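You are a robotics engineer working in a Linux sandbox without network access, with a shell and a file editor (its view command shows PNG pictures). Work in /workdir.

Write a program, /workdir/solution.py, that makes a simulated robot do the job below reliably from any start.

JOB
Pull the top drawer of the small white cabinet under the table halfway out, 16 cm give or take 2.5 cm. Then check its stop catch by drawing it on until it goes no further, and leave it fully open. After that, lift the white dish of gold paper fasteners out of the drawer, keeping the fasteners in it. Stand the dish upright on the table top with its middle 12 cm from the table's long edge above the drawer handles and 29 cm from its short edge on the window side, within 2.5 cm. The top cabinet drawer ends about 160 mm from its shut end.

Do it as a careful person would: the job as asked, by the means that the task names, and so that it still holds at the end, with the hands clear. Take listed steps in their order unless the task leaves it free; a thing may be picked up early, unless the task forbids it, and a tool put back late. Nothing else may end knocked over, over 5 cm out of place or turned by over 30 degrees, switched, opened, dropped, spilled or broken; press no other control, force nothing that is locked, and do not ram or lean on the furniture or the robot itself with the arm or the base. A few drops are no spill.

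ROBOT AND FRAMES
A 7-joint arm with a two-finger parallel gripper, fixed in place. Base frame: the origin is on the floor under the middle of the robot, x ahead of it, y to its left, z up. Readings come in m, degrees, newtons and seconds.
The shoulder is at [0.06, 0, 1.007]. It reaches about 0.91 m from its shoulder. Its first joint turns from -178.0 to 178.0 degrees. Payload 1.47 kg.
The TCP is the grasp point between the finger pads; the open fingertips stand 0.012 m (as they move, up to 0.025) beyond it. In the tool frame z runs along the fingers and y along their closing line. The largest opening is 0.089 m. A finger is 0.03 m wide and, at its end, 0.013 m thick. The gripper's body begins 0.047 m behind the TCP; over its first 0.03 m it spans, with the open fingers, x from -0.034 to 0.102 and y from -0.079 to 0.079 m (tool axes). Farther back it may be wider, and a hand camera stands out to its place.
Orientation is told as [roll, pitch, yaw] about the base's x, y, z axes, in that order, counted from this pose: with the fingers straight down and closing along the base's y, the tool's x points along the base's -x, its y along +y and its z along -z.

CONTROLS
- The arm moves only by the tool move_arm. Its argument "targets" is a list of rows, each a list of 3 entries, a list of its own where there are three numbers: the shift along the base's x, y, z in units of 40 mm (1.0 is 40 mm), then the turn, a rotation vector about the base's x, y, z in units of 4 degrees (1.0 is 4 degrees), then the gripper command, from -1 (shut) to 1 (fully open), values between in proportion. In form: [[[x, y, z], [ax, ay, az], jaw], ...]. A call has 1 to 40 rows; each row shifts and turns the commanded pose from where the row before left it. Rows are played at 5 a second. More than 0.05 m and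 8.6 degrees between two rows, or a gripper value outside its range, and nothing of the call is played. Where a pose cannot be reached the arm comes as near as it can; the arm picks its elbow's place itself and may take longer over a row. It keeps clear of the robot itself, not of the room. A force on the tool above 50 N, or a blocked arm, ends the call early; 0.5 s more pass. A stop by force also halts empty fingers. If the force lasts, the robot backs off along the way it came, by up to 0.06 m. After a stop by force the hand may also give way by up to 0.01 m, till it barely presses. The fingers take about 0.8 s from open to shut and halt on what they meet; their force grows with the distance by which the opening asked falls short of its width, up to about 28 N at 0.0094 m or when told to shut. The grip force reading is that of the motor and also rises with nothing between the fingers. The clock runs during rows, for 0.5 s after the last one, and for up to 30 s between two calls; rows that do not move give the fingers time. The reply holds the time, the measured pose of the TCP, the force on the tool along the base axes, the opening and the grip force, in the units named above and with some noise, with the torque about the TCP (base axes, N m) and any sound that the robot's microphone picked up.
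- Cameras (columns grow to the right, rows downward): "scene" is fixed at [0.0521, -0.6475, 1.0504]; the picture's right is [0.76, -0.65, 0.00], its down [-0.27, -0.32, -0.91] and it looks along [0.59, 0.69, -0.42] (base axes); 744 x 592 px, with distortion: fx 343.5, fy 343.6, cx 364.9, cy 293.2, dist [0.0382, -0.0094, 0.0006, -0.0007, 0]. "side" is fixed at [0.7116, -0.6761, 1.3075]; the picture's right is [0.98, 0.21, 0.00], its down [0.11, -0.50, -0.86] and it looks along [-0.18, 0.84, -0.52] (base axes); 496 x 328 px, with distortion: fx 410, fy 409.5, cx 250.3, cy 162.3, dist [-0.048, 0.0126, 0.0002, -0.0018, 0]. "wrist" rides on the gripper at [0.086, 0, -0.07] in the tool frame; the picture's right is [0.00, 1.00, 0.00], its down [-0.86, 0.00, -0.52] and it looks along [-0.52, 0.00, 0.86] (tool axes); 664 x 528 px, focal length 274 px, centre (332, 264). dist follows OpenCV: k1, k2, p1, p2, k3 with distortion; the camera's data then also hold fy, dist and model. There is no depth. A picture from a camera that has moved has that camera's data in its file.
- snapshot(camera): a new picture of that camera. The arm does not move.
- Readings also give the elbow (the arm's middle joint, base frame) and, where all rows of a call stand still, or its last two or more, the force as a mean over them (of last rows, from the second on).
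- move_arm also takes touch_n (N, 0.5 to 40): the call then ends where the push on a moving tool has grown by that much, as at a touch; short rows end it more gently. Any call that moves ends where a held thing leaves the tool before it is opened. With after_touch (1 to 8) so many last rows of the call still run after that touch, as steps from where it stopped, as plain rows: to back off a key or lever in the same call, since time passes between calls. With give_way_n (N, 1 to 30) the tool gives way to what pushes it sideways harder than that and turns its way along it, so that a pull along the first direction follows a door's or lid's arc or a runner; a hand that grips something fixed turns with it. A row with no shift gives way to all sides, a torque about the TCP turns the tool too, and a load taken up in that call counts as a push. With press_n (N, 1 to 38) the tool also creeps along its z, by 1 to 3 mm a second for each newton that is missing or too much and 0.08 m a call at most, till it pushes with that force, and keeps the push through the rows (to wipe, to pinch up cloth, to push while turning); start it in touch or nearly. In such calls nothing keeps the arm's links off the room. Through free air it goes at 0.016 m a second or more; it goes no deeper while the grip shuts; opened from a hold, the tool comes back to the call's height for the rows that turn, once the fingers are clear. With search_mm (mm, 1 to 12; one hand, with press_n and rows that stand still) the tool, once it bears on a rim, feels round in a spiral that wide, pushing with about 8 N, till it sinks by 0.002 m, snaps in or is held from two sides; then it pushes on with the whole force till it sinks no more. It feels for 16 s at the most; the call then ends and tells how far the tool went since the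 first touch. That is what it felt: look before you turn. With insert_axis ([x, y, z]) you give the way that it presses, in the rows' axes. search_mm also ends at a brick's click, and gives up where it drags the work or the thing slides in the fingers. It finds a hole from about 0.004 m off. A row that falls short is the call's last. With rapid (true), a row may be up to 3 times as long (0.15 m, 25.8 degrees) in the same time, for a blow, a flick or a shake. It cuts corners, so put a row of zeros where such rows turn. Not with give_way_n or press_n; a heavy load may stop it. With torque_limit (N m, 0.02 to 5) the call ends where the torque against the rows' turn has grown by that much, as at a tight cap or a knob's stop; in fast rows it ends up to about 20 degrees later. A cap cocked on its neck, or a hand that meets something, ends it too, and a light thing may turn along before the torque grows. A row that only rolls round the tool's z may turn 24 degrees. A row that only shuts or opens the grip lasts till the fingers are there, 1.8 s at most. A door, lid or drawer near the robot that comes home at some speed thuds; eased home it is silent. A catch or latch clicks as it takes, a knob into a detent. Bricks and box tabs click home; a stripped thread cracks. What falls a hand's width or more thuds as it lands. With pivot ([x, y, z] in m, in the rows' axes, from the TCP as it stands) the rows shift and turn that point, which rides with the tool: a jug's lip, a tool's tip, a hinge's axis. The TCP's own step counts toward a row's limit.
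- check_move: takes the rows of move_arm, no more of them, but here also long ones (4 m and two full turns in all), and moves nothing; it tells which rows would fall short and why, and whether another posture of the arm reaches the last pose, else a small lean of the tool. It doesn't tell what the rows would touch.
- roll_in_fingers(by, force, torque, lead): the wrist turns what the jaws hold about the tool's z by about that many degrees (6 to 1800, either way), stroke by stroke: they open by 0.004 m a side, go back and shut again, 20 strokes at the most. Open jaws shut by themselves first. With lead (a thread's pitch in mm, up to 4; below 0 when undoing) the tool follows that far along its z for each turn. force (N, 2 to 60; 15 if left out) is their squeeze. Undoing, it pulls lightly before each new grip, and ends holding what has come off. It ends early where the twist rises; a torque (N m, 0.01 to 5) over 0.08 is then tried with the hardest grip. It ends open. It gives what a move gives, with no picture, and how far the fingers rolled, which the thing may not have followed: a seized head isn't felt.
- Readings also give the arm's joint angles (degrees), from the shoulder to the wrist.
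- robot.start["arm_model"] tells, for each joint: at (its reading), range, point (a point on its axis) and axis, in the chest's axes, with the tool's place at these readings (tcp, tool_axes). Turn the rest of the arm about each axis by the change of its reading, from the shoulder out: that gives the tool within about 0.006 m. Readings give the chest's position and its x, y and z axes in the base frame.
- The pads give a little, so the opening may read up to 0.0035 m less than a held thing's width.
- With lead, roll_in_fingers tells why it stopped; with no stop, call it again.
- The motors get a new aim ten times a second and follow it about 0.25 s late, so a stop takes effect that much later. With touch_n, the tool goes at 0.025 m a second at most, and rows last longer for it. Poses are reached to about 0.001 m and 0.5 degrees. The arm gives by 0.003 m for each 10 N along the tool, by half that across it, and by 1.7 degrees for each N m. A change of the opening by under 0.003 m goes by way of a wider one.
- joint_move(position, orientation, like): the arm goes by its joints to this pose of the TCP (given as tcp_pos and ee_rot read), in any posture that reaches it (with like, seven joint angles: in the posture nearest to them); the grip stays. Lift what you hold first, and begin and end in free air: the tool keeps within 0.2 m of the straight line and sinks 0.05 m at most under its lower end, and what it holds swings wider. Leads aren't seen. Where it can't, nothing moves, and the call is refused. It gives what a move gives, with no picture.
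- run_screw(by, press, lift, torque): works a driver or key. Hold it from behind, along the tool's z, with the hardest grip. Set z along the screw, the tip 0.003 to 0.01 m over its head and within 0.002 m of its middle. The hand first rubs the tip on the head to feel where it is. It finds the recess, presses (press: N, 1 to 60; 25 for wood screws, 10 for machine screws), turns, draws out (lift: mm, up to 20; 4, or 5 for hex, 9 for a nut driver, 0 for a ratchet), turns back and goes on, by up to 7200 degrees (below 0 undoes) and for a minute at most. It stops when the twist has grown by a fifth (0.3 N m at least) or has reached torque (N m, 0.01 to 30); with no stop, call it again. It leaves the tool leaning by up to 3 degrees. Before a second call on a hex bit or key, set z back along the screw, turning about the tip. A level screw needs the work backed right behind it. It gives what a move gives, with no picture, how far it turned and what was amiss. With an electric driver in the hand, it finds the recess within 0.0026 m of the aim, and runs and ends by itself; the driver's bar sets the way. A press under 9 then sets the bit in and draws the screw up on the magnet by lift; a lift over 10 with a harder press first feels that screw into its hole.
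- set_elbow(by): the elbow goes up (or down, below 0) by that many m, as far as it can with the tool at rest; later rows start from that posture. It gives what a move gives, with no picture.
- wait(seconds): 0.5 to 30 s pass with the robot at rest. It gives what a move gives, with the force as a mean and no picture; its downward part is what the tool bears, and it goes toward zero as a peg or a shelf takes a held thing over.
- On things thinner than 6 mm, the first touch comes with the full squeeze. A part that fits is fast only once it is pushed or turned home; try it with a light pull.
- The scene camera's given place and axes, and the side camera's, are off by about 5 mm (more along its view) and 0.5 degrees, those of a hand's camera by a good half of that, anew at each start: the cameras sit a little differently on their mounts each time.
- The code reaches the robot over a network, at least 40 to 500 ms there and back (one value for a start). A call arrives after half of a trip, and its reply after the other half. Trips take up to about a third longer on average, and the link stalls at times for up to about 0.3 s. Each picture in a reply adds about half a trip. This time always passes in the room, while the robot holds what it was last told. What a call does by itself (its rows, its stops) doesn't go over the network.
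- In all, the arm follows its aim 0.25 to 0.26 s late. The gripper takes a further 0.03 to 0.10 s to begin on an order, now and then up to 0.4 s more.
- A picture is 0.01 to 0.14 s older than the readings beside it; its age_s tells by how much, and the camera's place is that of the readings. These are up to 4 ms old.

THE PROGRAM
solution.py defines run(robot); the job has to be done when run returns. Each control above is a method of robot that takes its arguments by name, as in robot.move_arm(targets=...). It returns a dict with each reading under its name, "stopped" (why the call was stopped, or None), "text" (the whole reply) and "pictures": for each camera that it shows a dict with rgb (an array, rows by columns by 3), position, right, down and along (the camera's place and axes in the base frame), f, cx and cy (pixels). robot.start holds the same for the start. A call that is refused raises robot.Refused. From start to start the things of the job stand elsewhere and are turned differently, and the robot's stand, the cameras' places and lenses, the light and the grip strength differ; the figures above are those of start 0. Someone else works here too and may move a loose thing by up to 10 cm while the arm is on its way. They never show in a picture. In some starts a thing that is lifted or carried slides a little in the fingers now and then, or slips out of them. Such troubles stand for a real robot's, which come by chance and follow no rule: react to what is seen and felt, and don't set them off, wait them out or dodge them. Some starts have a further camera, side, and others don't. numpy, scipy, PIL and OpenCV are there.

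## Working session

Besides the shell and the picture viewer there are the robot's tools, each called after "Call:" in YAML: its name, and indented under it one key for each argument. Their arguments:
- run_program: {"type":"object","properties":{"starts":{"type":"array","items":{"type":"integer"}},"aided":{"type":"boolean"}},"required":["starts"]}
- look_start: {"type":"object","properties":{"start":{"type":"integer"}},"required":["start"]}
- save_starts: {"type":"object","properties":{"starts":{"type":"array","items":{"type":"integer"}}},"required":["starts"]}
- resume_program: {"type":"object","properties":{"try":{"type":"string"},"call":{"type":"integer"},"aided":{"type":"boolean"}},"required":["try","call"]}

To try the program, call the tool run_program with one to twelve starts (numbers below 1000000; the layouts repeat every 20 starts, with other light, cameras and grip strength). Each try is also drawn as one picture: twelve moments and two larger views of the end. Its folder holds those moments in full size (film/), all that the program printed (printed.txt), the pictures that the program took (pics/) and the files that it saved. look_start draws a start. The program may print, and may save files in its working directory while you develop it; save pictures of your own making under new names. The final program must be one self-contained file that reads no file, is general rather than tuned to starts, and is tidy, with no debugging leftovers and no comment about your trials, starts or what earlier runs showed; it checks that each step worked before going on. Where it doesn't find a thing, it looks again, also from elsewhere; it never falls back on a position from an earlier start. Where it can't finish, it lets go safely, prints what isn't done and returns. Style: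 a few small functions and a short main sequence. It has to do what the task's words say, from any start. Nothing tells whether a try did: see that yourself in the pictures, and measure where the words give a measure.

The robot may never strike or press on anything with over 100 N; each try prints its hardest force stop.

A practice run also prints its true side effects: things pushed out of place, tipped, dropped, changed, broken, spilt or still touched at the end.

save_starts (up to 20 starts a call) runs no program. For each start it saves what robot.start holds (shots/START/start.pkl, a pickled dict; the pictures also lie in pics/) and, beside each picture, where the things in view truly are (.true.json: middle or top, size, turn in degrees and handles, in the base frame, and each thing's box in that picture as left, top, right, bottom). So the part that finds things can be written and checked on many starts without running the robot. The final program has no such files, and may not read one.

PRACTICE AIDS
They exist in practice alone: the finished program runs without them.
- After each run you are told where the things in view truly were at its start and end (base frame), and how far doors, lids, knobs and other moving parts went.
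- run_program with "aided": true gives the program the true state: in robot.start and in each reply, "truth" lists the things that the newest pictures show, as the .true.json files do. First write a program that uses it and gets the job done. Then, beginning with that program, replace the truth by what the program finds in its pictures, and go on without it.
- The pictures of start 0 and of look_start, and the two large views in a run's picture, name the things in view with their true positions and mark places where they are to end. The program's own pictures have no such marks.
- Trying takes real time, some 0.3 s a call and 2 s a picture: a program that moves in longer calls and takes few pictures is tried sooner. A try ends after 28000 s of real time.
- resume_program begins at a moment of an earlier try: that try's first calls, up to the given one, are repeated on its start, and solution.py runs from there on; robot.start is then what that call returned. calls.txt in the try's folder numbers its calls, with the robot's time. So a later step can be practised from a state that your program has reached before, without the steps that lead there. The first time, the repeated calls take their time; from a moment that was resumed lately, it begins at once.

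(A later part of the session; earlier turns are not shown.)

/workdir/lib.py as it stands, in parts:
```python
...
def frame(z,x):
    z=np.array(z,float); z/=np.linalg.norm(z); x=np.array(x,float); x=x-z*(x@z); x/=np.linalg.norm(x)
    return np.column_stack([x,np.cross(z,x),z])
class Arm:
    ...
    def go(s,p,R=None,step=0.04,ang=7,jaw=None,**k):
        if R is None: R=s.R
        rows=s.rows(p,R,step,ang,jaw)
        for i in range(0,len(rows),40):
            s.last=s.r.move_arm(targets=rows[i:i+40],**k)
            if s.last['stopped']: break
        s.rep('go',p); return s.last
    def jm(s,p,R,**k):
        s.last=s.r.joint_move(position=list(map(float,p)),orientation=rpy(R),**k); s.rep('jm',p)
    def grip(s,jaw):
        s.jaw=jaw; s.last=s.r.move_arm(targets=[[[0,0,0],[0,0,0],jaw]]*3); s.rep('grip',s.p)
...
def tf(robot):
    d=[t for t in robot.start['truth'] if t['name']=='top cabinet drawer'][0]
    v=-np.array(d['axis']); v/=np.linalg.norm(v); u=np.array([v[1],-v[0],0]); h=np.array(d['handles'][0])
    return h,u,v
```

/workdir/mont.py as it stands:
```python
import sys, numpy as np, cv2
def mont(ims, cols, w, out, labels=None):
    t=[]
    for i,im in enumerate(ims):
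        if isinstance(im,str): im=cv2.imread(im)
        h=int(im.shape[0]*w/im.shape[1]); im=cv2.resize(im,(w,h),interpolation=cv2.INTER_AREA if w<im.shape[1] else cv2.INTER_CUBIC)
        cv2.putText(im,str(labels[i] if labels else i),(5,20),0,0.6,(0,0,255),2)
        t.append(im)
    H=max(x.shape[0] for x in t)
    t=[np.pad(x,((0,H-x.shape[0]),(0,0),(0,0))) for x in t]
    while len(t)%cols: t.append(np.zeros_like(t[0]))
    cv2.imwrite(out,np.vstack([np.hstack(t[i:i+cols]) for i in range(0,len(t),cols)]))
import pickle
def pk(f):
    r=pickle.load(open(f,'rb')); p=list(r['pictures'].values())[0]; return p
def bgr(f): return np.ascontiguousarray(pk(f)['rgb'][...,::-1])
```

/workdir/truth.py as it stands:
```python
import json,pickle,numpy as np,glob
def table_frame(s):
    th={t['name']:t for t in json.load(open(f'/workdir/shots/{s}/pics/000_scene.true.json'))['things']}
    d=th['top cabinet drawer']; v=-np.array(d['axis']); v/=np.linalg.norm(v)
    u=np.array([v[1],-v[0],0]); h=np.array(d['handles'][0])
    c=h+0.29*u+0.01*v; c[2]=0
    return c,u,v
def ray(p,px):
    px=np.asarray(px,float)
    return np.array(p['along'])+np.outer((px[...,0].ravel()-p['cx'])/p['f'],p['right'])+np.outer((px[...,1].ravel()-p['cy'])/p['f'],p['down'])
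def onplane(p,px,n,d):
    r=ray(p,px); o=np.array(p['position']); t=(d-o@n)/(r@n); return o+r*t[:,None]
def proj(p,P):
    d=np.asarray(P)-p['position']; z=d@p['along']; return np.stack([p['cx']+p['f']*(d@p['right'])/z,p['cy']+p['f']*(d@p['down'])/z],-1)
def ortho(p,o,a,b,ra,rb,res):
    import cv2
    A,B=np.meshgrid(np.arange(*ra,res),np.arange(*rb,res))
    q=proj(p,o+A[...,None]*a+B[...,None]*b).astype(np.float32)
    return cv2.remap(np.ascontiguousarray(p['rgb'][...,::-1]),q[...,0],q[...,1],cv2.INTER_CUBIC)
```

Call:
resume_program:
  try: "runs/003_start0"
  call: 30
  aided: true

```text
start 0: the program ran to its end; ended at 89 s after 26 calls; force stops 0; side effects: none; picture: runs/007_start0/film.png
truly, at the start (base frame, m): top cabinet drawer middle [0.776, 0.267, 0.537], slid to 0.0 (shut 0.0, open 0.315); right front of the table top [0.785, 0.191, 0.76], turned -45.0 degrees
truly, at the end (base frame, m): top cabinet drawer middle [0.553, 0.044, 0.537], slid to 0.315 (shut 0.0, open 0.315); bead dish middle [0.744, 0.259, 0.778], turned -45.0 degrees; right front of the table top [0.785, 0.191, 0.76], turned -45.0 degrees; eraser middle [0.919, 0.085, 0.766], turned 25.0 degrees; gift tag middle [0.887, 0.414, 0.761], turned -39.0 degrees; stud pot middle [0.746, 0.486, 0.769], turned -45.0 degrees; stud pot lid middle [0.821, 0.483, 0.764], turned -45.0 degrees; embossing folder middle [1.0, 0.321, 0.822], turned to -0.0 degrees (shut 0.0, open 100.0); press bed middle [1.007, 0.329, 0.816], slid to 0.0 (shut 0.0, open 0.172); second cabinet drawer middle [0.776, 0.267, 0.441], slid to 0.0 (shut 0.0, open 0.315); tweezers leaf middle [0.694, 0.591, 0.767], turned to -0.0 degrees (shut 0.0, open 5.0); tweezers middle [0.687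, 0.598, 0.767], turned 10.0 degrees; gift tag middle [0.961, 0.488, 0.761], turned -49.0 degrees
truly, parts that move: top cabinet drawer slides from 0 (shut) to 315 (open) mm: 0 at the start, 0 to 315 on the way, 315 at the end; second cabinet drawer slides from 0 (shut) to 315 (open) mm: 0 at the start, 0 to 0 on the way, 0 at the end; third cabinet drawer slides from 0 (shut) to 315 (open) mm: 0 at the start, 0 to 0 on the way, 0 at the end; embossing folder turns from 0 (shut) to 100 (open) degrees: -0 at the start, -0 to -0 on the way, -0 at the end; press bed slides from 0 (shut) to 172 (open) mm: 0 at the start, 0 to 0 on the way, 0 at the end; tweezers leaf turns from 0 (shut) to 5 (open) degrees: -0 at the start, -0 to -0 on the way, -0 at the end
 0.8 -0.4] F [0.4, 0.4, 0.2] T [0.02, -0.02, 0.01] w 0.0311 0.1 q [-1.7, 42.2, 5.1, 129.9, -22.5, 8.7, 159.4] stop None []
go t 48.1 err [-0.1  0.7  3. ] F [-0.5, 0.1, 0.5] T [0.02, 0.02, 0.03] w 0.0316 0.2 q [3.7, 52.6, 1.0, 124.6, -13.0, 2.9, 152.3] stop stopped in row 12: the force on the tool changed by as much as was asked; the commanded pose now lies on the row's line, as far along as the tool got []
grip t 49.9 err [0. 0. 0.] F [0.4, 0.4, 6.9] T [-0.11, -0.24, 0.01] w 0.0126 27.4 q [5.2, 52.1, 0.1, 125.1, -12.9, 2.4, 152.9] stop None []
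[([0.526, 0.02, 0.534], 0, [0.515, 0.552])]
[1.4, 1.3, 6.9]
go t 53.1 err [-0.7 -0.4 -2.2] F [1.3, -0.6, 2.4] T [-0.18, -0.23, 0.02] w 0.01 27.4 q [4.1, 49.8, 0.8, 126.5, -12.8, 3.6, 152.1] stop None []
[([0.522, 0.02, 0.537], 9, [0.511, 0.564])]
[0.4, -0.5, 3.1] [-0.21, -0.23, 0.0]
go t 59.4 err [-3.4  0.6  0.4] F [-0.1, 0.9, -1.6] T [0.05, -0.01, 0.02] w 0.0072 28.2 q [-4.9, 2.3, 11.9, 134.2, 0.2, 44.1, 142.0] stop None []
[([0.515, 0.025, 0.81], 23, [0.772, 0.848])]
go t 65.7 err [2.4 1.3 0.1] F [0.1, 0.5, -0.1] T [0.06, 0.04, -0.01] w 0.0072 27.8 q [-34.1, 2.5, -26.2, 112.2, 1.0, 65.6, 74.4] stop None []
[([0.331, -0.448, 0.935], 22, [0.897, 0.972])]
go t 72.1 err [-3.1  1.3 -0.9] F [0.1, 0.2, -1.9] T [0.05, 0.07, 0.02] w 0.0072 28.2 q [-5.5, 2.3, 12.8, 134.6, -0.9, 43.3, 143.0] stop None []
go t 77.3 err [-0.1 -2.5 -0.9] F [0.3, 0.1, -1.7] T [-0.02, 0.01, 0.01] w 0.0072 27.9 q [20.4, 70.3, 11.6, 25.6, -10.8, 84.5, 160.4] stop None []
[([0.75, 0.252, 0.809], 22, [0.771, 0.846])]
go t 80.1 err [ 0.1 -1.3 41.4] F [-0.5, 0.6, 0.0] T [0.03, 0.0, -0.01] w 0.0072 28.2 q [20.4, 67.5, 8.5, 34.3, -7.8, 78.3, 160.3] stop stopped in row 10: the force on the tool changed by as much as was asked; the commanded pose now lies on the row's line, as far along as the tool got []
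[([0.75, 0.253, 0.786], 22, [0.748, 0.824])]
grip t 81.9 err [0. 0. 0.] F [-0.5, 0.0, 0.3] T [0.01, 0.04, 0.03] w 0.0355 0.1 q [20.5, 67.5, 8.5, 34.3, -7.8, 78.3, 160.3] stop None []
[([0.744, 0.259, 0.778], 0, [0.76, 0.796])]
go t 83.4 err [ -1.1  -1.  -65.8] F [0.4, -0.1, -0.7] T [-0.01, -0.03, -0.01] w 0.0355 0.0 q [21.5, 70.7, 8.0, 22.9, -7.4, 86.5, 159.6] stop None []
go t 86.3 err [-1.   0.5  1.4] F [0.1, 1.7, -0.7] T [-0.01, 0.03, 0.02] w 0.0887 0.1 q [-9.1, 11.2, 17.6, 122.9, 27.6, 27.4, 120.2] stop None []
go t 88.3 err [-0.7 -0.6 -0.6] F [0.4, 0.9, 0.4] T [0.0, 0.01, -0.01] w 0.0887 0.0 q [-8.6, 27.9, 24.2, 114.0, 37.0, 13.5, 110.8] stop None []
```

```bash
cd /workdir; python3 -c "
from mont import *
n='c1 c2 c3 c5 c6 c10'.split()
ims=[bgr(f'runs/007_start0/{x}.pkl') for x in n]
ims[4]=ims[4][150:400,250:560]
mont(ims,3,600,'v/m.png',n)
"
```

```text
(no output)
```

View /workdir/v/m.png

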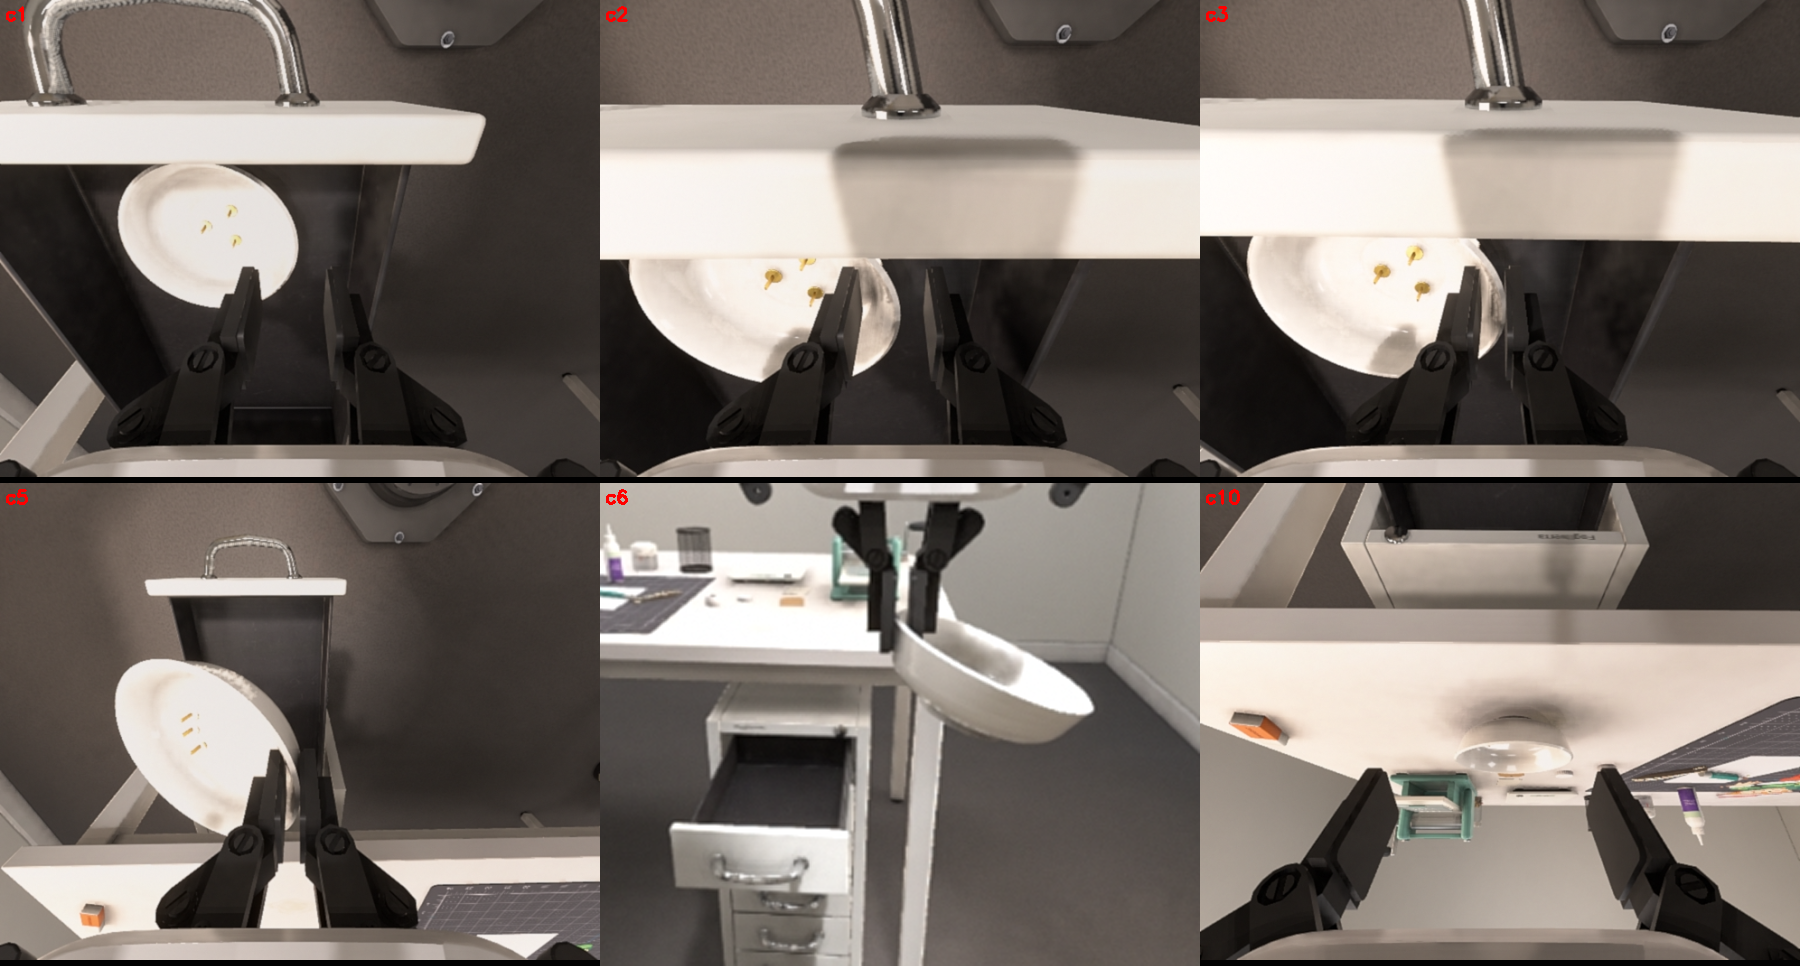

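```bash
cd /workdir; cat lib.py > solution.py; cat >> solution.py <<'E'
def run(robot):
    a=Arm(robot); cam=robot.start['pictures']['scene']
    f=np.array(cam['along']); f[2]=0; f/=np.linalg.norm(f); r=np.array(cam['right'])
    P=np.array(cam['position'])+0.33*f-0.09*UP
    out=[]
    for x,jaw in ((f,-0.3),(f,-0.85),(f,1),(r,-0.3)):
        a.go(P,frame(-UP,x) ,jaw=jaw) if x is r or out else a.jm(P,frame(-UP,x))
        a.grip(jaw)
        s=robot.snapshot(camera='scene'); w=robot.snapshot(camera='wrist'); out.append((a.p,a.R,s['pictures']['scene'],w['pictures']['wrist']))
    pickle.dump(out,open('hand.pkl','wb'))
E
```

```text
(no output)
```

Call:
run_program:
  starts: [0]

```text
start 0: the program ran to its end; ended at 18 s after 16 calls; force stops 0; side effects: none; picture: runs/008_start0/film.png
truly, at the start (base frame, m): top cabinet drawer middle [0.776, 0.267, 0.537], slid to 0.0 (shut 0.0, open 0.315); right front of the table top [0.785, 0.191, 0.76], turned -45.0 degrees
truly, at the end (base frame, m): top cabinet drawer middle [0.776, 0.267, 0.537], slid to 0.0 (shut 0.0, open 0.315); right front of the table top [0.785, 0.191, 0.76], turned -45.0 degrees
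truly, parts that move: top cabinet drawer slides from 0 (shut) to 315 (open) mm: 0 at the start, 0 to 0 on the way, 0 at the end
jm t 5.0 err [ 0.2 -0.2  0. ] F [0.7, -0.6, 0.3] T [0.02, 0.04, 0.0] w 0.0889 0.2 q [31.1, -42.5, -77.2, 119.5, -42.5, 76.4, -79.4] stop None []
grip t 7.1 err [0. 0. 0.] F [-0.7, -0.4, -0.4] T [0.05, 0.03, 0.01] w 0.031 0.1 q [31.0, -42.5, -77.1, 119.5, -42.5, 76.4, -79.3] stop None []
go t 8.3 err [-0.4  0.4 -0.1] F [-0.6, -0.3, -0.7] T [-0.04, 0.04, 0.03] w 0.0068 0.2 q [30.7, -42.3, -76.8, 119.9, -42.8, 76.3, -79.1] stop None []
grip t 9.5 err [0. 0. 0.] F [0.8, 0.0, 0.1] T [0.0, 0.01, -0.01] w 0.0068 0.0 q [30.7, -42.3, -76.8, 119.9, -42.8, 76.4, -79.1] stop None []
go t 11.3 err [-0.2 -0.2  0.2] F [-0.9, -0.5, 0.3] T [0.0, -0.01, 0.02] w 0.0882 0.0 q [31.3, -42.3, -77.3, 119.2, -42.3, 76.8, -79.5] stop None []
grip t 12.5 err [0. 0. 0.] F [0.2, 0.1, 0.2] T [0.02, 0.02, 0.01] w 0.0882 0.1 q [31.3, -42.3, -77.3, 119.2, -42.3, 76.8, -79.5] stop None []
go t 16.2 err [-0.8 -0.5  0.1] F [-0.7, -0.1, 0.0] T [-0.03, 0.02, 0.02] w 0.0311 0.2 q [20.0, -19.7, -76.1, 121.6, -21.3, 65.1, -5.6] stop None []
grip t 17.4 err [0. 0. 0.] F [0.0, 0.2, -0.7] T [-0.03, -0.01, 0.02] w 0.0311 0.0 q [20.0, -19.7, -76.1, 121.6, -21.3, 65.1, -5.6] stop None []
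```

```bash
cd /workdir; python3 -c "
from mont import *
from truth import *
out=pickle.load(open('runs/008_start0/hand.pkl','rb'))
ims=[]
for i,(p,R,s,w) in enumerate(out):
    a=R[:,1] if i<3 else R[:,0]
    im=ortho(s,p,a,R[:,2],(-0.12,0.12),(-0.26,0.04),0.0005)
    for k in range(0,600,40):
        cv2.line(im,(k,0),(k,600),(0,0,255) if k==240 else (255,160,0),1);cv2.line(im,(0,k),(480,k),(0,0,255) if k==520 else (255,160,0),1)
    ims.append(im)
mont(ims,4,480,'v/m.png')
"
```

```text
(no output)
```

View /workdir/v/m.png

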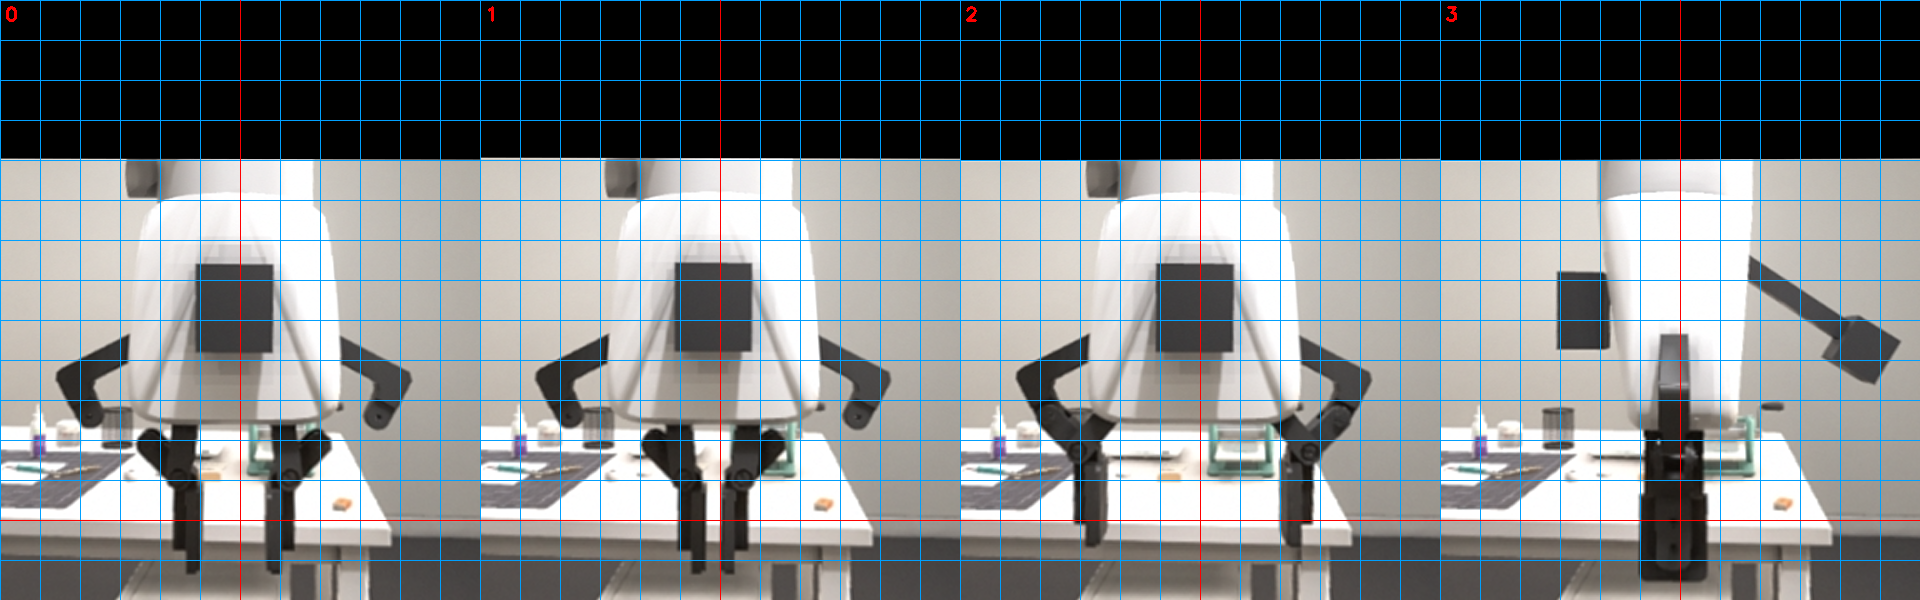

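```bash
cd /workdir
cat lib.py > solution.py; cat >> solution.py <<'E'
Arm.rep=lambda s,w,p: s.log.append((w,s.last['time_s'],np.round((s.p-p)*1000,1).tolist(),s.last['joint angles'],s.last['stopped']))
def run(robot):
    a=Arm(robot); a.log=[]; h,u,v=tf(robot); c=h+0.29*u+0.01*v; c[2]=0
    t=np.radians(31)
    for az in (0,-55,55):
        r=np.array([np.cos(np.radians(az)),np.sin(np.radians(az)),0])
        a.jm(np.array([0.06,0,1.25])+0.42*r,frame(np.sin(t)*r-np.cos(t)*UP,r),like=[az,0,0,100,0,50,0]); robot.snapshot(camera='wrist')
    p=c-0.22*u-0.018*v+1.03*UP
    a.jm(p,frame(np.sin(t)*v-np.cos(t)*UP,v),like=[float(np.degrees(np.arctan2(p[1],p[0]-0.06))),0,0,100,0,50,0]); robot.snapshot(camera='wrist')
    p=c-0.29*u-0.2*v+0.9*UP
    a.jm(p,frame(-UP,v),like=[float(np.degrees(np.arctan2(p[1],p[0]-0.06))),0,0,100,0,50,0]); robot.snapshot(camera='wrist')
    a.go(c-0.29*u-0.16*v+0.75*UP,frame(0.5*v-0.866*UP,-u)); robot.wait(seconds=0.5); robot.snapshot(camera='wrist')
    open('log.txt','w').write('\n'.join(map(str,a.log))+'\n')
E
```

```text
(no output)
```

Call:
run_program:
  starts: [1,4,5,6,8,10,12,15,16,17,19,20]
  aided: true

```text
start 1: the program ran to its end; ended at 22 s after 13 calls; force stops 0; side effects: none; picture: runs/009_start1/film.png
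truly, at the start (base frame, m): top cabinet drawer middle [0.705, 0.197, 0.537], slid to 0.0 (shut 0.0, open 0.315); right front of the table top [0.714, 0.12, 0.76], turned -45.0 degrees
truly, at the end (base frame, m): top cabinet drawer middle [0.705, 0.197, 0.537], slid to 0.0 (shut 0.0, open 0.315); right front of the table top [0.714, 0.12, 0.76], turned -45.0 degrees; eraser middle [0.849, 0.014, 0.766], turned 25.0 degrees; second cabinet drawer middle [0.705, 0.197, 0.441], slid to 0.0 (shut 0.0, open 0.315)
truly, parts that move: top cabinet drawer slides from 0 (shut) to 315 (open) mm: 0 at the start, 0 to 0 on the way, 0 at the end; embossing folder turns from 0 (shut) to 100 (open) degrees: -0 at the start, -0 to -0 on the way, -0 at the end; press bed slides from 0 (shut) to 172 (open) mm: 0 at the start, 0 to 0 on the way, 0 at the end; second cabinet drawer slides from 0 (shut) to 315 (open) mm: 0 at the start, 0 to 0 on the way, 0 at the end

start 4: the program ran to its end; ended at 20 s after 13 calls; force stops 0; side effects: none; picture: runs/009_start4/film.png
truly, at the start (base frame, m): top cabinet drawer middle [0.31, 0.638, 0.537], slid to 0.0 (shut 0.0, open 0.315); right front of the table top [0.37, 0.59, 0.76], turned 0.0 degrees; eraser middle [0.54, 0.61, 0.766], turned 70.0 degrees
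truly, at the end (base frame, m): top cabinet drawer middle [0.31, 0.638, 0.537], slid to 0.0 (shut 0.0, open 0.315); right front of the table top [0.37, 0.59, 0.76], turned 0.0 degrees; eraser middle [0.54, 0.61, 0.766], turned 70.0 degrees; second cabinet drawer middle [0.31, 0.638, 0.441], slid to 0.0 (shut 0.0, open 0.315)
truly, parts that move: top cabinet drawer slides from 0 (shut) to 315 (open) mm: 0 at the start, 0 to 0 on the way, 0 at the end; embossing folder turns from 0 (shut) to 100 (open) degrees: -0 at the start, -0 to -0 on the way, -0 at the end; press bed slides from 0 (shut) to 172 (open) mm: 0 at the start, 0 to 0 on the way, 0 at the end; second cabinet drawer slides from 0 (shut) to 315 (open) mm: 0 at the start, 0 to 0 on the way, 0 at the end

start 5: the program ran to its end; ended at 21 s after 13 calls; force stops 0; side effects: none; picture: runs/009_start5/film.png
truly, at the start (base frame, m): top cabinet drawer middle [0.762, -0.069, 0.537], slid to 0.0 (shut 0.0, open 0.315); right front of the table top [0.686, -0.078, 0.76], turned -135.0 degrees; eraser middle [0.58, -0.212, 0.766], turned -65.0 degrees; embossing folder middle [0.816, -0.292, 0.822], turned to -0.0 degrees (shut 0.0, open 100.0); press bed middle [0.824, -0.3, 0.816], slid to 0.0 (shut 0.0, open 0.172); gift tag middle [0.909, -0.18, 0.761], turned -129.0 degrees
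truly, at the end (base frame, m): top cabinet drawer middle [0.762, -0.069, 0.537], slid to 0.0 (shut 0.0, open 0.315); right front of the table top [0.686, -0.078, 0.76], turned -135.0 degrees; eraser middle [0.58, -0.212, 0.766], turned -65.0 degrees; second cabinet drawer middle [0.762, -0.069, 0.441], slid to 0.0 (shut 0.0, open 0.315)
truly, parts that move: top cabinet drawer slides from 0 (shut) to 315 (open) mm: 0 at the start, 0 to 0 on the way, 0 at the end; embossing folder turns from 0 (shut) to 100 (open) degrees: -0 at the start, -0 to -0 on the way, -0 at the end; press bed slides from 0 (shut) to 172 (open) mm: 0 at the start, 0 to 0 on the way, 0 at the end; second cabinet drawer slides from 0 (shut) to 315 (open) mm: 0 at the start, 0 to 0 on the way, 0 at the end

start 6: the program ran to its end; ended at 24 s after 13 calls; force stops 0; side effects: none; picture: runs/009_start6/film.png
truly, at the start (base frame, m): top cabinet drawer middle [0.705, 0.479, 0.537], slid to 0.0 (shut 0.0, open 0.315); right front of the table top [0.714, 0.403, 0.76], turned -45.0 degrees
truly, at the end (base frame, m): top cabinet drawer middle [0.705, 0.479, 0.537], slid to 0.0 (shut 0.0, open 0.315); right front of the table top [0.714, 0.403, 0.76], turned -45.0 degrees; eraser middle [0.848, 0.297, 0.766], turned 25.0 degrees; second cabinet drawer middle [0.705, 0.479, 0.441], slid to 0.0 (shut 0.0, open 0.315)
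truly, parts that move: top cabinet drawer slides from 0 (shut) to 315 (open) mm: 0 at the start, 0 to 0 on the way, 0 at the end; embossing folder turns from 0 (shut) to 100 (open) degrees: -0 at the start, -0 to -0 on the way, -0 at the end; press bed slides from 0 (shut) to 172 (open) mm: 0 at the start, 0 to 0 on the way, 0 at the end; second cabinet drawer slides from 0 (shut) to 315 (open) mm: 0 at the start, 0 to 0 on the way, 0 at the end

start 8: the program ran to its end; ended at 22 s after 13 calls; force stops 0; side effects: none; picture: runs/009_start8/film.png
truly, at the start (base frame, m): top cabinet drawer middle [0.31, 0.688, 0.537], slid to 0.0 (shut 0.0, open 0.315); right front of the table top [0.37, 0.64, 0.76], turned 0.0 degrees; eraser middle [0.54, 0.66, 0.766], turned 70.0 degrees
truly, at the end (base frame, m): top cabinet drawer middle [0.31, 0.688, 0.537], slid to 0.0 (shut 0.0, open 0.315); right front of the table top [0.37, 0.64, 0.76], turned 0.0 degrees; eraser middle [0.54, 0.66, 0.766], turned 70.0 degrees; second cabinet drawer middle [0.31, 0.688, 0.441], slid to 0.0 (shut 0.0, open 0.315)
truly, parts that move: top cabinet drawer slides from 0 (shut) to 315 (open) mm: 0 at the start, 0 to 0 on the way, 0 at the end; embossing folder turns from 0 (shut) to 100 (open) degrees: -0 at the start, -0 to -0 on the way, -0 at the end; press bed slides from 0 (shut) to 172 (open) mm: 0 at the start, 0 to 0 on the way, 0 at the end; second cabinet drawer slides from 0 (shut) to 315 (open) mm: 0 at the start, 0 to 0 on the way, 0 at the end

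start 10: the program ran to its end; ended at 20 s after 13 calls; force stops 0; side effects: none; picture: runs/009_start10/film.png
truly, at the start (base frame, m): top cabinet drawer middle [0.67, 0.232, 0.537], slid to 0.0 (shut 0.0, open 0.315); right front of the table top [0.679, 0.156, 0.76], turned -45.0 degrees; eraser middle [0.813, 0.05, 0.766], turned 25.0 degrees
truly, at the end (base frame, m): top cabinet drawer middle [0.67, 0.232, 0.537], slid to 0.0 (shut 0.0, open 0.315); right front of the table top [0.679, 0.156, 0.76], turned -45.0 degrees; eraser middle [0.813, 0.05, 0.766], turned 25.0 degrees; second cabinet drawer middle [0.67, 0.232, 0.441], slid to 0.0 (shut 0.0, open 0.315)
truly, parts that move: top cabinet drawer slides from 0 (shut) to 315 (open) mm: 0 at the start, 0 to 0 on the way, 0 at the end; embossing folder turns from 0 (shut) to 100 (open) degrees: -0 at the start, -0 to -0 on the way, -0 at the end; press bed slides from 0 (shut) to 172 (open) mm: 0 at the start, 0 to 0 on the way, 0 at the end; second cabinet drawer slides from 0 (shut) to 315 (open) mm: 0 at the start, 0 to 0 on the way, 0 at the end

start 12: the program ran to its end; ended at 24 s after 13 calls; force stops 0; side effects: none; picture: runs/009_start12/film.png
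truly, at the start (base frame, m): top cabinet drawer middle [0.688, -0.31, 0.537], slid to 0.0 (shut 0.0, open 0.315); right front of the table top [0.64, -0.37, 0.76], turned -90.0 degrees; stud pot middle [0.822, -0.134, 0.769], turned -90.0 degrees
truly, at the end (base frame, m): top cabinet drawer middle [0.688, -0.31, 0.537], slid to 0.0 (shut 0.0, open 0.315); right front of the table top [0.64, -0.37, 0.76], turned -90.0 degrees; eraser middle [0.66, -0.54, 0.766], turned -20.0 degrees; second cabinet drawer middle [0.688, -0.31, 0.441], slid to 0.0 (shut 0.0, open 0.315)
truly, parts that move: top cabinet drawer slides from 0 (shut) to 315 (open) mm: 0 at the start, 0 to 0 on the way, 0 at the end; embossing folder turns from 0 (shut) to 100 (open) degrees: -0 at the start, -0 to -0 on the way, -0 at the end; press bed slides from 0 (shut) to 172 (open) mm: 0 at the start, 0 to 0 on the way, 0 at the end; second cabinet drawer slides from 0 (shut) to 315 (open) mm: 0 at the start, 0 to 0 on the way, 0 at the end

start 15: the program ran to its end; ended at 22 s after 13 calls; force stops 0; side effects: none; picture: runs/009_start15/film.png
truly, at the start (base frame, m): top cabinet drawer middle [0.638, -0.31, 0.537], slid to 0.0 (shut 0.0, open 0.315); right front of the table top [0.59, -0.37, 0.76], turned -90.0 degrees; eraser middle [0.61, -0.54, 0.766], turned -20.0 degrees
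truly, at the end (base frame, m): top cabinet drawer middle [0.638, -0.31, 0.537], slid to 0.0 (shut 0.0, open 0.315); right front of the table top [0.59, -0.37, 0.76], turned -90.0 degrees; eraser middle [0.61, -0.54, 0.766], turned -20.0 degrees; second cabinet drawer middle [0.638, -0.31, 0.441], slid to 0.0 (shut 0.0, open 0.315)
truly, parts that move: top cabinet drawer slides from 0 (shut) to 315 (open) mm: 0 at the start, 0 to 0 on the way, 0 at the end; embossing folder turns from 0 (shut) to 100 (open) degrees: -0 at the start, -0 to -0 on the way, -0 at the end; press bed slides from 0 (shut) to 172 (open) mm: 0 at the start, 0 to 0 on the way, 0 at the end; second cabinet drawer slides from 0 (shut) to 315 (open) mm: 0 at the start, 0 to 0 on the way, 0 at the end

start 16: the program crashed; ended at 16 s after 9 calls; force stops 0; side effects: none; picture: runs/009_start16/film.png
truly, at the start (base frame, m): top cabinet drawer middle [0.688, -0.01, 0.537], slid to 0.0 (shut 0.0, open 0.315); right front of the table top [0.64, -0.07, 0.76], turned -90.0 degrees; eraser middle [0.66, -0.24, 0.766], turned -20.0 degrees
truly, at the end (base frame, m): top cabinet drawer middle [0.688, -0.01, 0.537], slid to 0.0 (shut 0.0, open 0.315); right front of the table top [0.64, -0.07, 0.76], turned -90.0 degrees; eraser middle [0.66, -0.24, 0.766], turned -20.0 degrees; embossing folder middle [0.884, -0.13, 0.822], turned to -0.0 degrees (shut 0.0, open 100.0); press bed middle [0.895, -0.13, 0.816], slid to 0.0 (shut 0.0, open 0.172); gift tag middle [0.87, 0.015, 0.761], turned -84.0 degrees
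truly, parts that move: top cabinet drawer slides from 0 (shut) to 315 (open) mm: 0 at the start, 0 to 0 on the way, 0 at the end; embossing folder turns from 0 (shut) to 100 (open) degrees: -0 at the start, -0 to -0 on the way, -0 at the end; press bed slides from 0 (shut) to 172 (open) mm: 0 at the start, 0 to 0 on the way, 0 at the end
Traceback (most recent call last):
  File "solution.py", line 51, in run
    a.jm(p,frame(-UP,v),like=[float(np.degrees(np.arctan2(p[1],p[0]-0.06))),0,0,100,0,50,0]); robot.snapshot(camera='wrist')
    ~~~~^^^^^^^^^^^^^^^^^^^^^^^^^^^^^^^^^^^^^^^^^^^^^^^^^^^^^^^^^^^^^^^^^^^^^^^^^^^^^^^^^^^^
  File "solution.py", line 29, in jm
    s.last=s.r.joint_move(position=list(map(float,p)),orientation=rpy(R),**k); s.rep('jm',p)
           ~~~~~~~~~~~~~~^^^^^^^^^^^^^^^^^^^^^^^^^^^^^^^^^^^^^^^^^^^^^^^^^^^^
Refused: it found no way there; nothing moved

start 17: the program ran to its end; ended at 19 s after 13 calls; force stops 0; side effects: none; picture: runs/009_start17/film.png
truly, at the start (base frame, m): top cabinet drawer middle [0.741, 0.303, 0.537], slid to 0.0 (shut 0.0, open 0.315); right front of the table top [0.749, 0.227, 0.76], turned -45.0 degrees
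truly, at the end (base frame, m): top cabinet drawer middle [0.741, 0.303, 0.537], slid to 0.0 (shut 0.0, open 0.315); right front of the table top [0.749, 0.227, 0.76], turned -45.0 degrees; eraser middle [0.884, 0.121, 0.766], turned 25.0 degrees; second cabinet drawer middle [0.741, 0.303, 0.441], slid to 0.0 (shut 0.0, open 0.315)
truly, parts that move: top cabinet drawer slides from 0 (shut) to 315 (open) mm: 0 at the start, 0 to 0 on the way, 0 at the end; embossing folder turns from 0 (shut) to 100 (open) degrees: -0 at the start, -0 to -0 on the way, -0 at the end; press bed slides from 0 (shut) to 172 (open) mm: 0 at the start, 0 to 0 on the way, 0 at the end; second cabinet drawer slides from 0 (shut) to 315 (open) mm: 0 at the start, 0 to 0 on the way, 0 at the end

start 19: the program ran to its end; ended at 20 s after 13 calls; force stops 0; side effects: none; picture: runs/009_start19/film.png
truly, at the start (base frame, m): top cabinet drawer middle [0.302, -0.741, 0.537], slid to 0.0 (shut 0.0, open 0.315); right front of the table top [0.226, -0.749, 0.76], turned -135.0 degrees
truly, at the end (base frame, m): top cabinet drawer middle [0.302, -0.741, 0.537], slid to 0.0 (shut 0.0, open 0.315); right front of the table top [0.226, -0.749, 0.76], turned -135.0 degrees; eraser middle [0.12, -0.884, 0.766], turned -65.0 degrees; second cabinet drawer middle [0.302, -0.741, 0.441], slid to 0.0 (shut 0.0, open 0.315)
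truly, parts that move: top cabinet drawer slides from 0 (shut) to 315 (open) mm: 0 at the start, 0 to 0 on the way, 0 at the end; embossing folder turns from 0 (shut) to 100 (open) degrees: -0 at the start, -0 to -0 on the way, -0 at the end; press bed slides from 0 (shut) to 172 (open) mm: 0 at the start, 0 to 0 on the way, 0 at the end; second cabinet drawer slides from 0 (shut) to 315 (open) mm: 0 at the start, 0 to 0 on the way, 0 at the end

start 20: the program ran to its end; ended at 20 s after 13 calls; force stops 0; side effects: none; picture: runs/009_start20/film.png
truly, at the start (base frame, m): top cabinet drawer middle [0.776, 0.267, 0.537], slid to 0.0 (shut 0.0, open 0.315); right front of the table top [0.785, 0.191, 0.76], turned -45.0 degrees
truly, at the end (base frame, m): top cabinet drawer middle [0.776, 0.267, 0.537], slid to 0.0 (shut 0.0, open 0.315); right front of the table top [0.785, 0.191, 0.76], turned -45.0 degrees; eraser middle [0.919, 0.085, 0.766], turned 25.0 degrees; second cabinet drawer middle [0.776, 0.267, 0.441], slid to 0.0 (shut 0.0, open 0.315)
truly, parts that move: top cabinet drawer slides from 0 (shut) to 315 (open) mm: 0 at the start, 0 to 0 on the way, 0 at the end; embossing folder turns from 0 (shut) to 100 (open) degrees: -0 at the start, -0 to -0 on the way, -0 at the end; press bed slides from 0 (shut) to 172 (open) mm: 0 at the start, 0 to 0 on the way, 0 at the end; second cabinet drawer slides from 0 (shut) to 315 (open) mm: 0 at the start, 0 to 0 on the way, 0 at the end
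```

```bash
cd /workdir; cat runs/009_start6/log.txt; for s in 1 4 5 8 10 12 15 17 19 20; do tail -3 runs/009_start$s/log.txt | cut -d'[' -f3 | cut -d']' -f1 | tr '\n' '|'; echo; done; ls runs/009_start6/pics | tr '\n' ' '
cat >> truth.py <<'E'
def loadpics(run,cam='wrist'):
    import cv2
    out=[]
    for f in sorted(glob.glob(f'/workdir/runs/{run}/pics/*_{cam}.json')):
        p={k:(np.array(x) if isinstance(x,list) else x) for k,x in json.load(open(f)).items()}
        p['rgb']=np.ascontiguousarray(cv2.imread(f[:-5]+'.png')[...,::-1]); p['file']=f[:-5]+'.png'; out.append(p)
    return out
E
python3 -c "
from mont import *
from truth import *
ims=[]
for s in (5,8,17):
    ims+=[p['file'] for p in loadpics(f'009_start{s}')[1:]]
mont(ims,6,330,'v/m.png')
"
```

```text
('jm', 3.5, [-0.4, 0.2, 0.3], [0.1, -29.4, 0.0, 109.7, 0.0, 68.4, 0.1], None)
('jm', 6.4, [-0.6, -0.4, -0.3], [-52.6, -29.4, -1.7, 109.9, -1.2, 68.3, 1.1], None)
('jm', 10.4, [-0.0, 0.4, -0.1], [54.2, -29.1, 0.7, 109.5, 0.1, 68.7, -0.1], None)
('jm', 14.0, [-0.7, 0.6, 0.3], [8.0, 15.7, 20.5, 99.6, 7.0, 36.3, -23.2], None)
('jm', 16.6, [-1.2, 1.1, 1.0], [19.8, 3.0, 10.7, 125.0, -0.3, 51.7, -14.5], None)
('go', 21.9, [0.7, -1.6, -2.2], [22.4, 27.6, -2.5, 139.9, -40.6, -20.0, -71.9], None)
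-44.1, 6.6, 41.9, 109.4, 25.4, 47.3, -62.7|27.7, -9.3, -34.1, 137.1, -6.9, 50.6, -46.8|91.1, -51.5, -118.5, 142.9, -75.7, 14.3, -100.8|
20.1, 1.6, 30.7, 114.1, 27.1, 43.2, -55.7|50.0, -11.7, -0.8, 141.1, -0.2, 50.3, -40.6|140.4, -57.5, -114.5, 145.1, -100.9, 20.8, -71.8|
-57.1, -5.2, 63.4, 117.4, -26.4, 48.3, 66.7|42.8, 8.6, -22.3, 118.9, 4.0, 53.1, 63.3|50.3, 29.4, -27.3, 126.1, -42.7, 23.4, 21.0|
12.1, 12.0, 45.2, 106.2, 13.4, 40.6, -43.7|81.0, -4.9, -27.1, 133.5, -2.5, 50.7, -34.6|-1.1, 30.7, 47.9, 149.9, -3.5, -12.0, -137.8|
34.9, -2.7, -33.8, 117.9, 28.1, 44.8, -61.0|9.7, -15.2, -11.6, 144.2, -4.0, 50.7, -44.0|105.2, -30.9, -124.1, 157.8, -23.2, -7.8, -137.4|
-92.7, 11.5, 50.9, 106.8, 17.2, 44.4, -54.3|-9.1, -6.2, -38.2, 134.1, -5.1, 51.0, -43.8|53.4, -51.8, -120.2, 139.9, -78.7, 13.3, -94.0|
-52.2, 1.7, 2.3, 112.9, 31.4, 48.8, -67.2|-11.8, -14.2, -40.5, 140.0, -11.9, 51.6, -44.1|54.4, -33.4, -120.3, 153.4, -8.2, -1.2, -154.9|
-10.5, 12.3, 19.9, 102.3, 20.6, 42.5, -49.4|9.8, -1.1, -2.5, 129.9, 0.0, 51.2, -37.6|-44.9, 32.6, 54.6, 143.4, 40.4, -8.3, -176.4|
-103.8, 24.3, 18.4, 85.5, 17.7, 49.7, -52.5|-105.8, 9.0, 15.9, 118.0, -3.0, 53.1, -43.3|-140.3, 38.1, 44.9, 133.4, -7.7, 1.5, -142.8|
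-32.3, 23.3, 43.1, 93.5, 5.4, 44.6, -43.0|-33.5, 5.8, 36.9, 122.8, -4.3, 52.3, -39.3|-50.4, 37.3, 43.8, 137.8, -26.3, -2.5, -124.6|
000_scene.json 000_scene.png 000_side.json 000_side.png 000_wrist.json 000_wrist.png 002_wrist.json 002_wrist.png 005_wrist.json 005_wrist.png 007_wrist.json 007_wrist.png 010_wrist.json 010_wrist.png 012_wrist.json 012_wrist.png 016_wrist.json 016_wrist.png 
```

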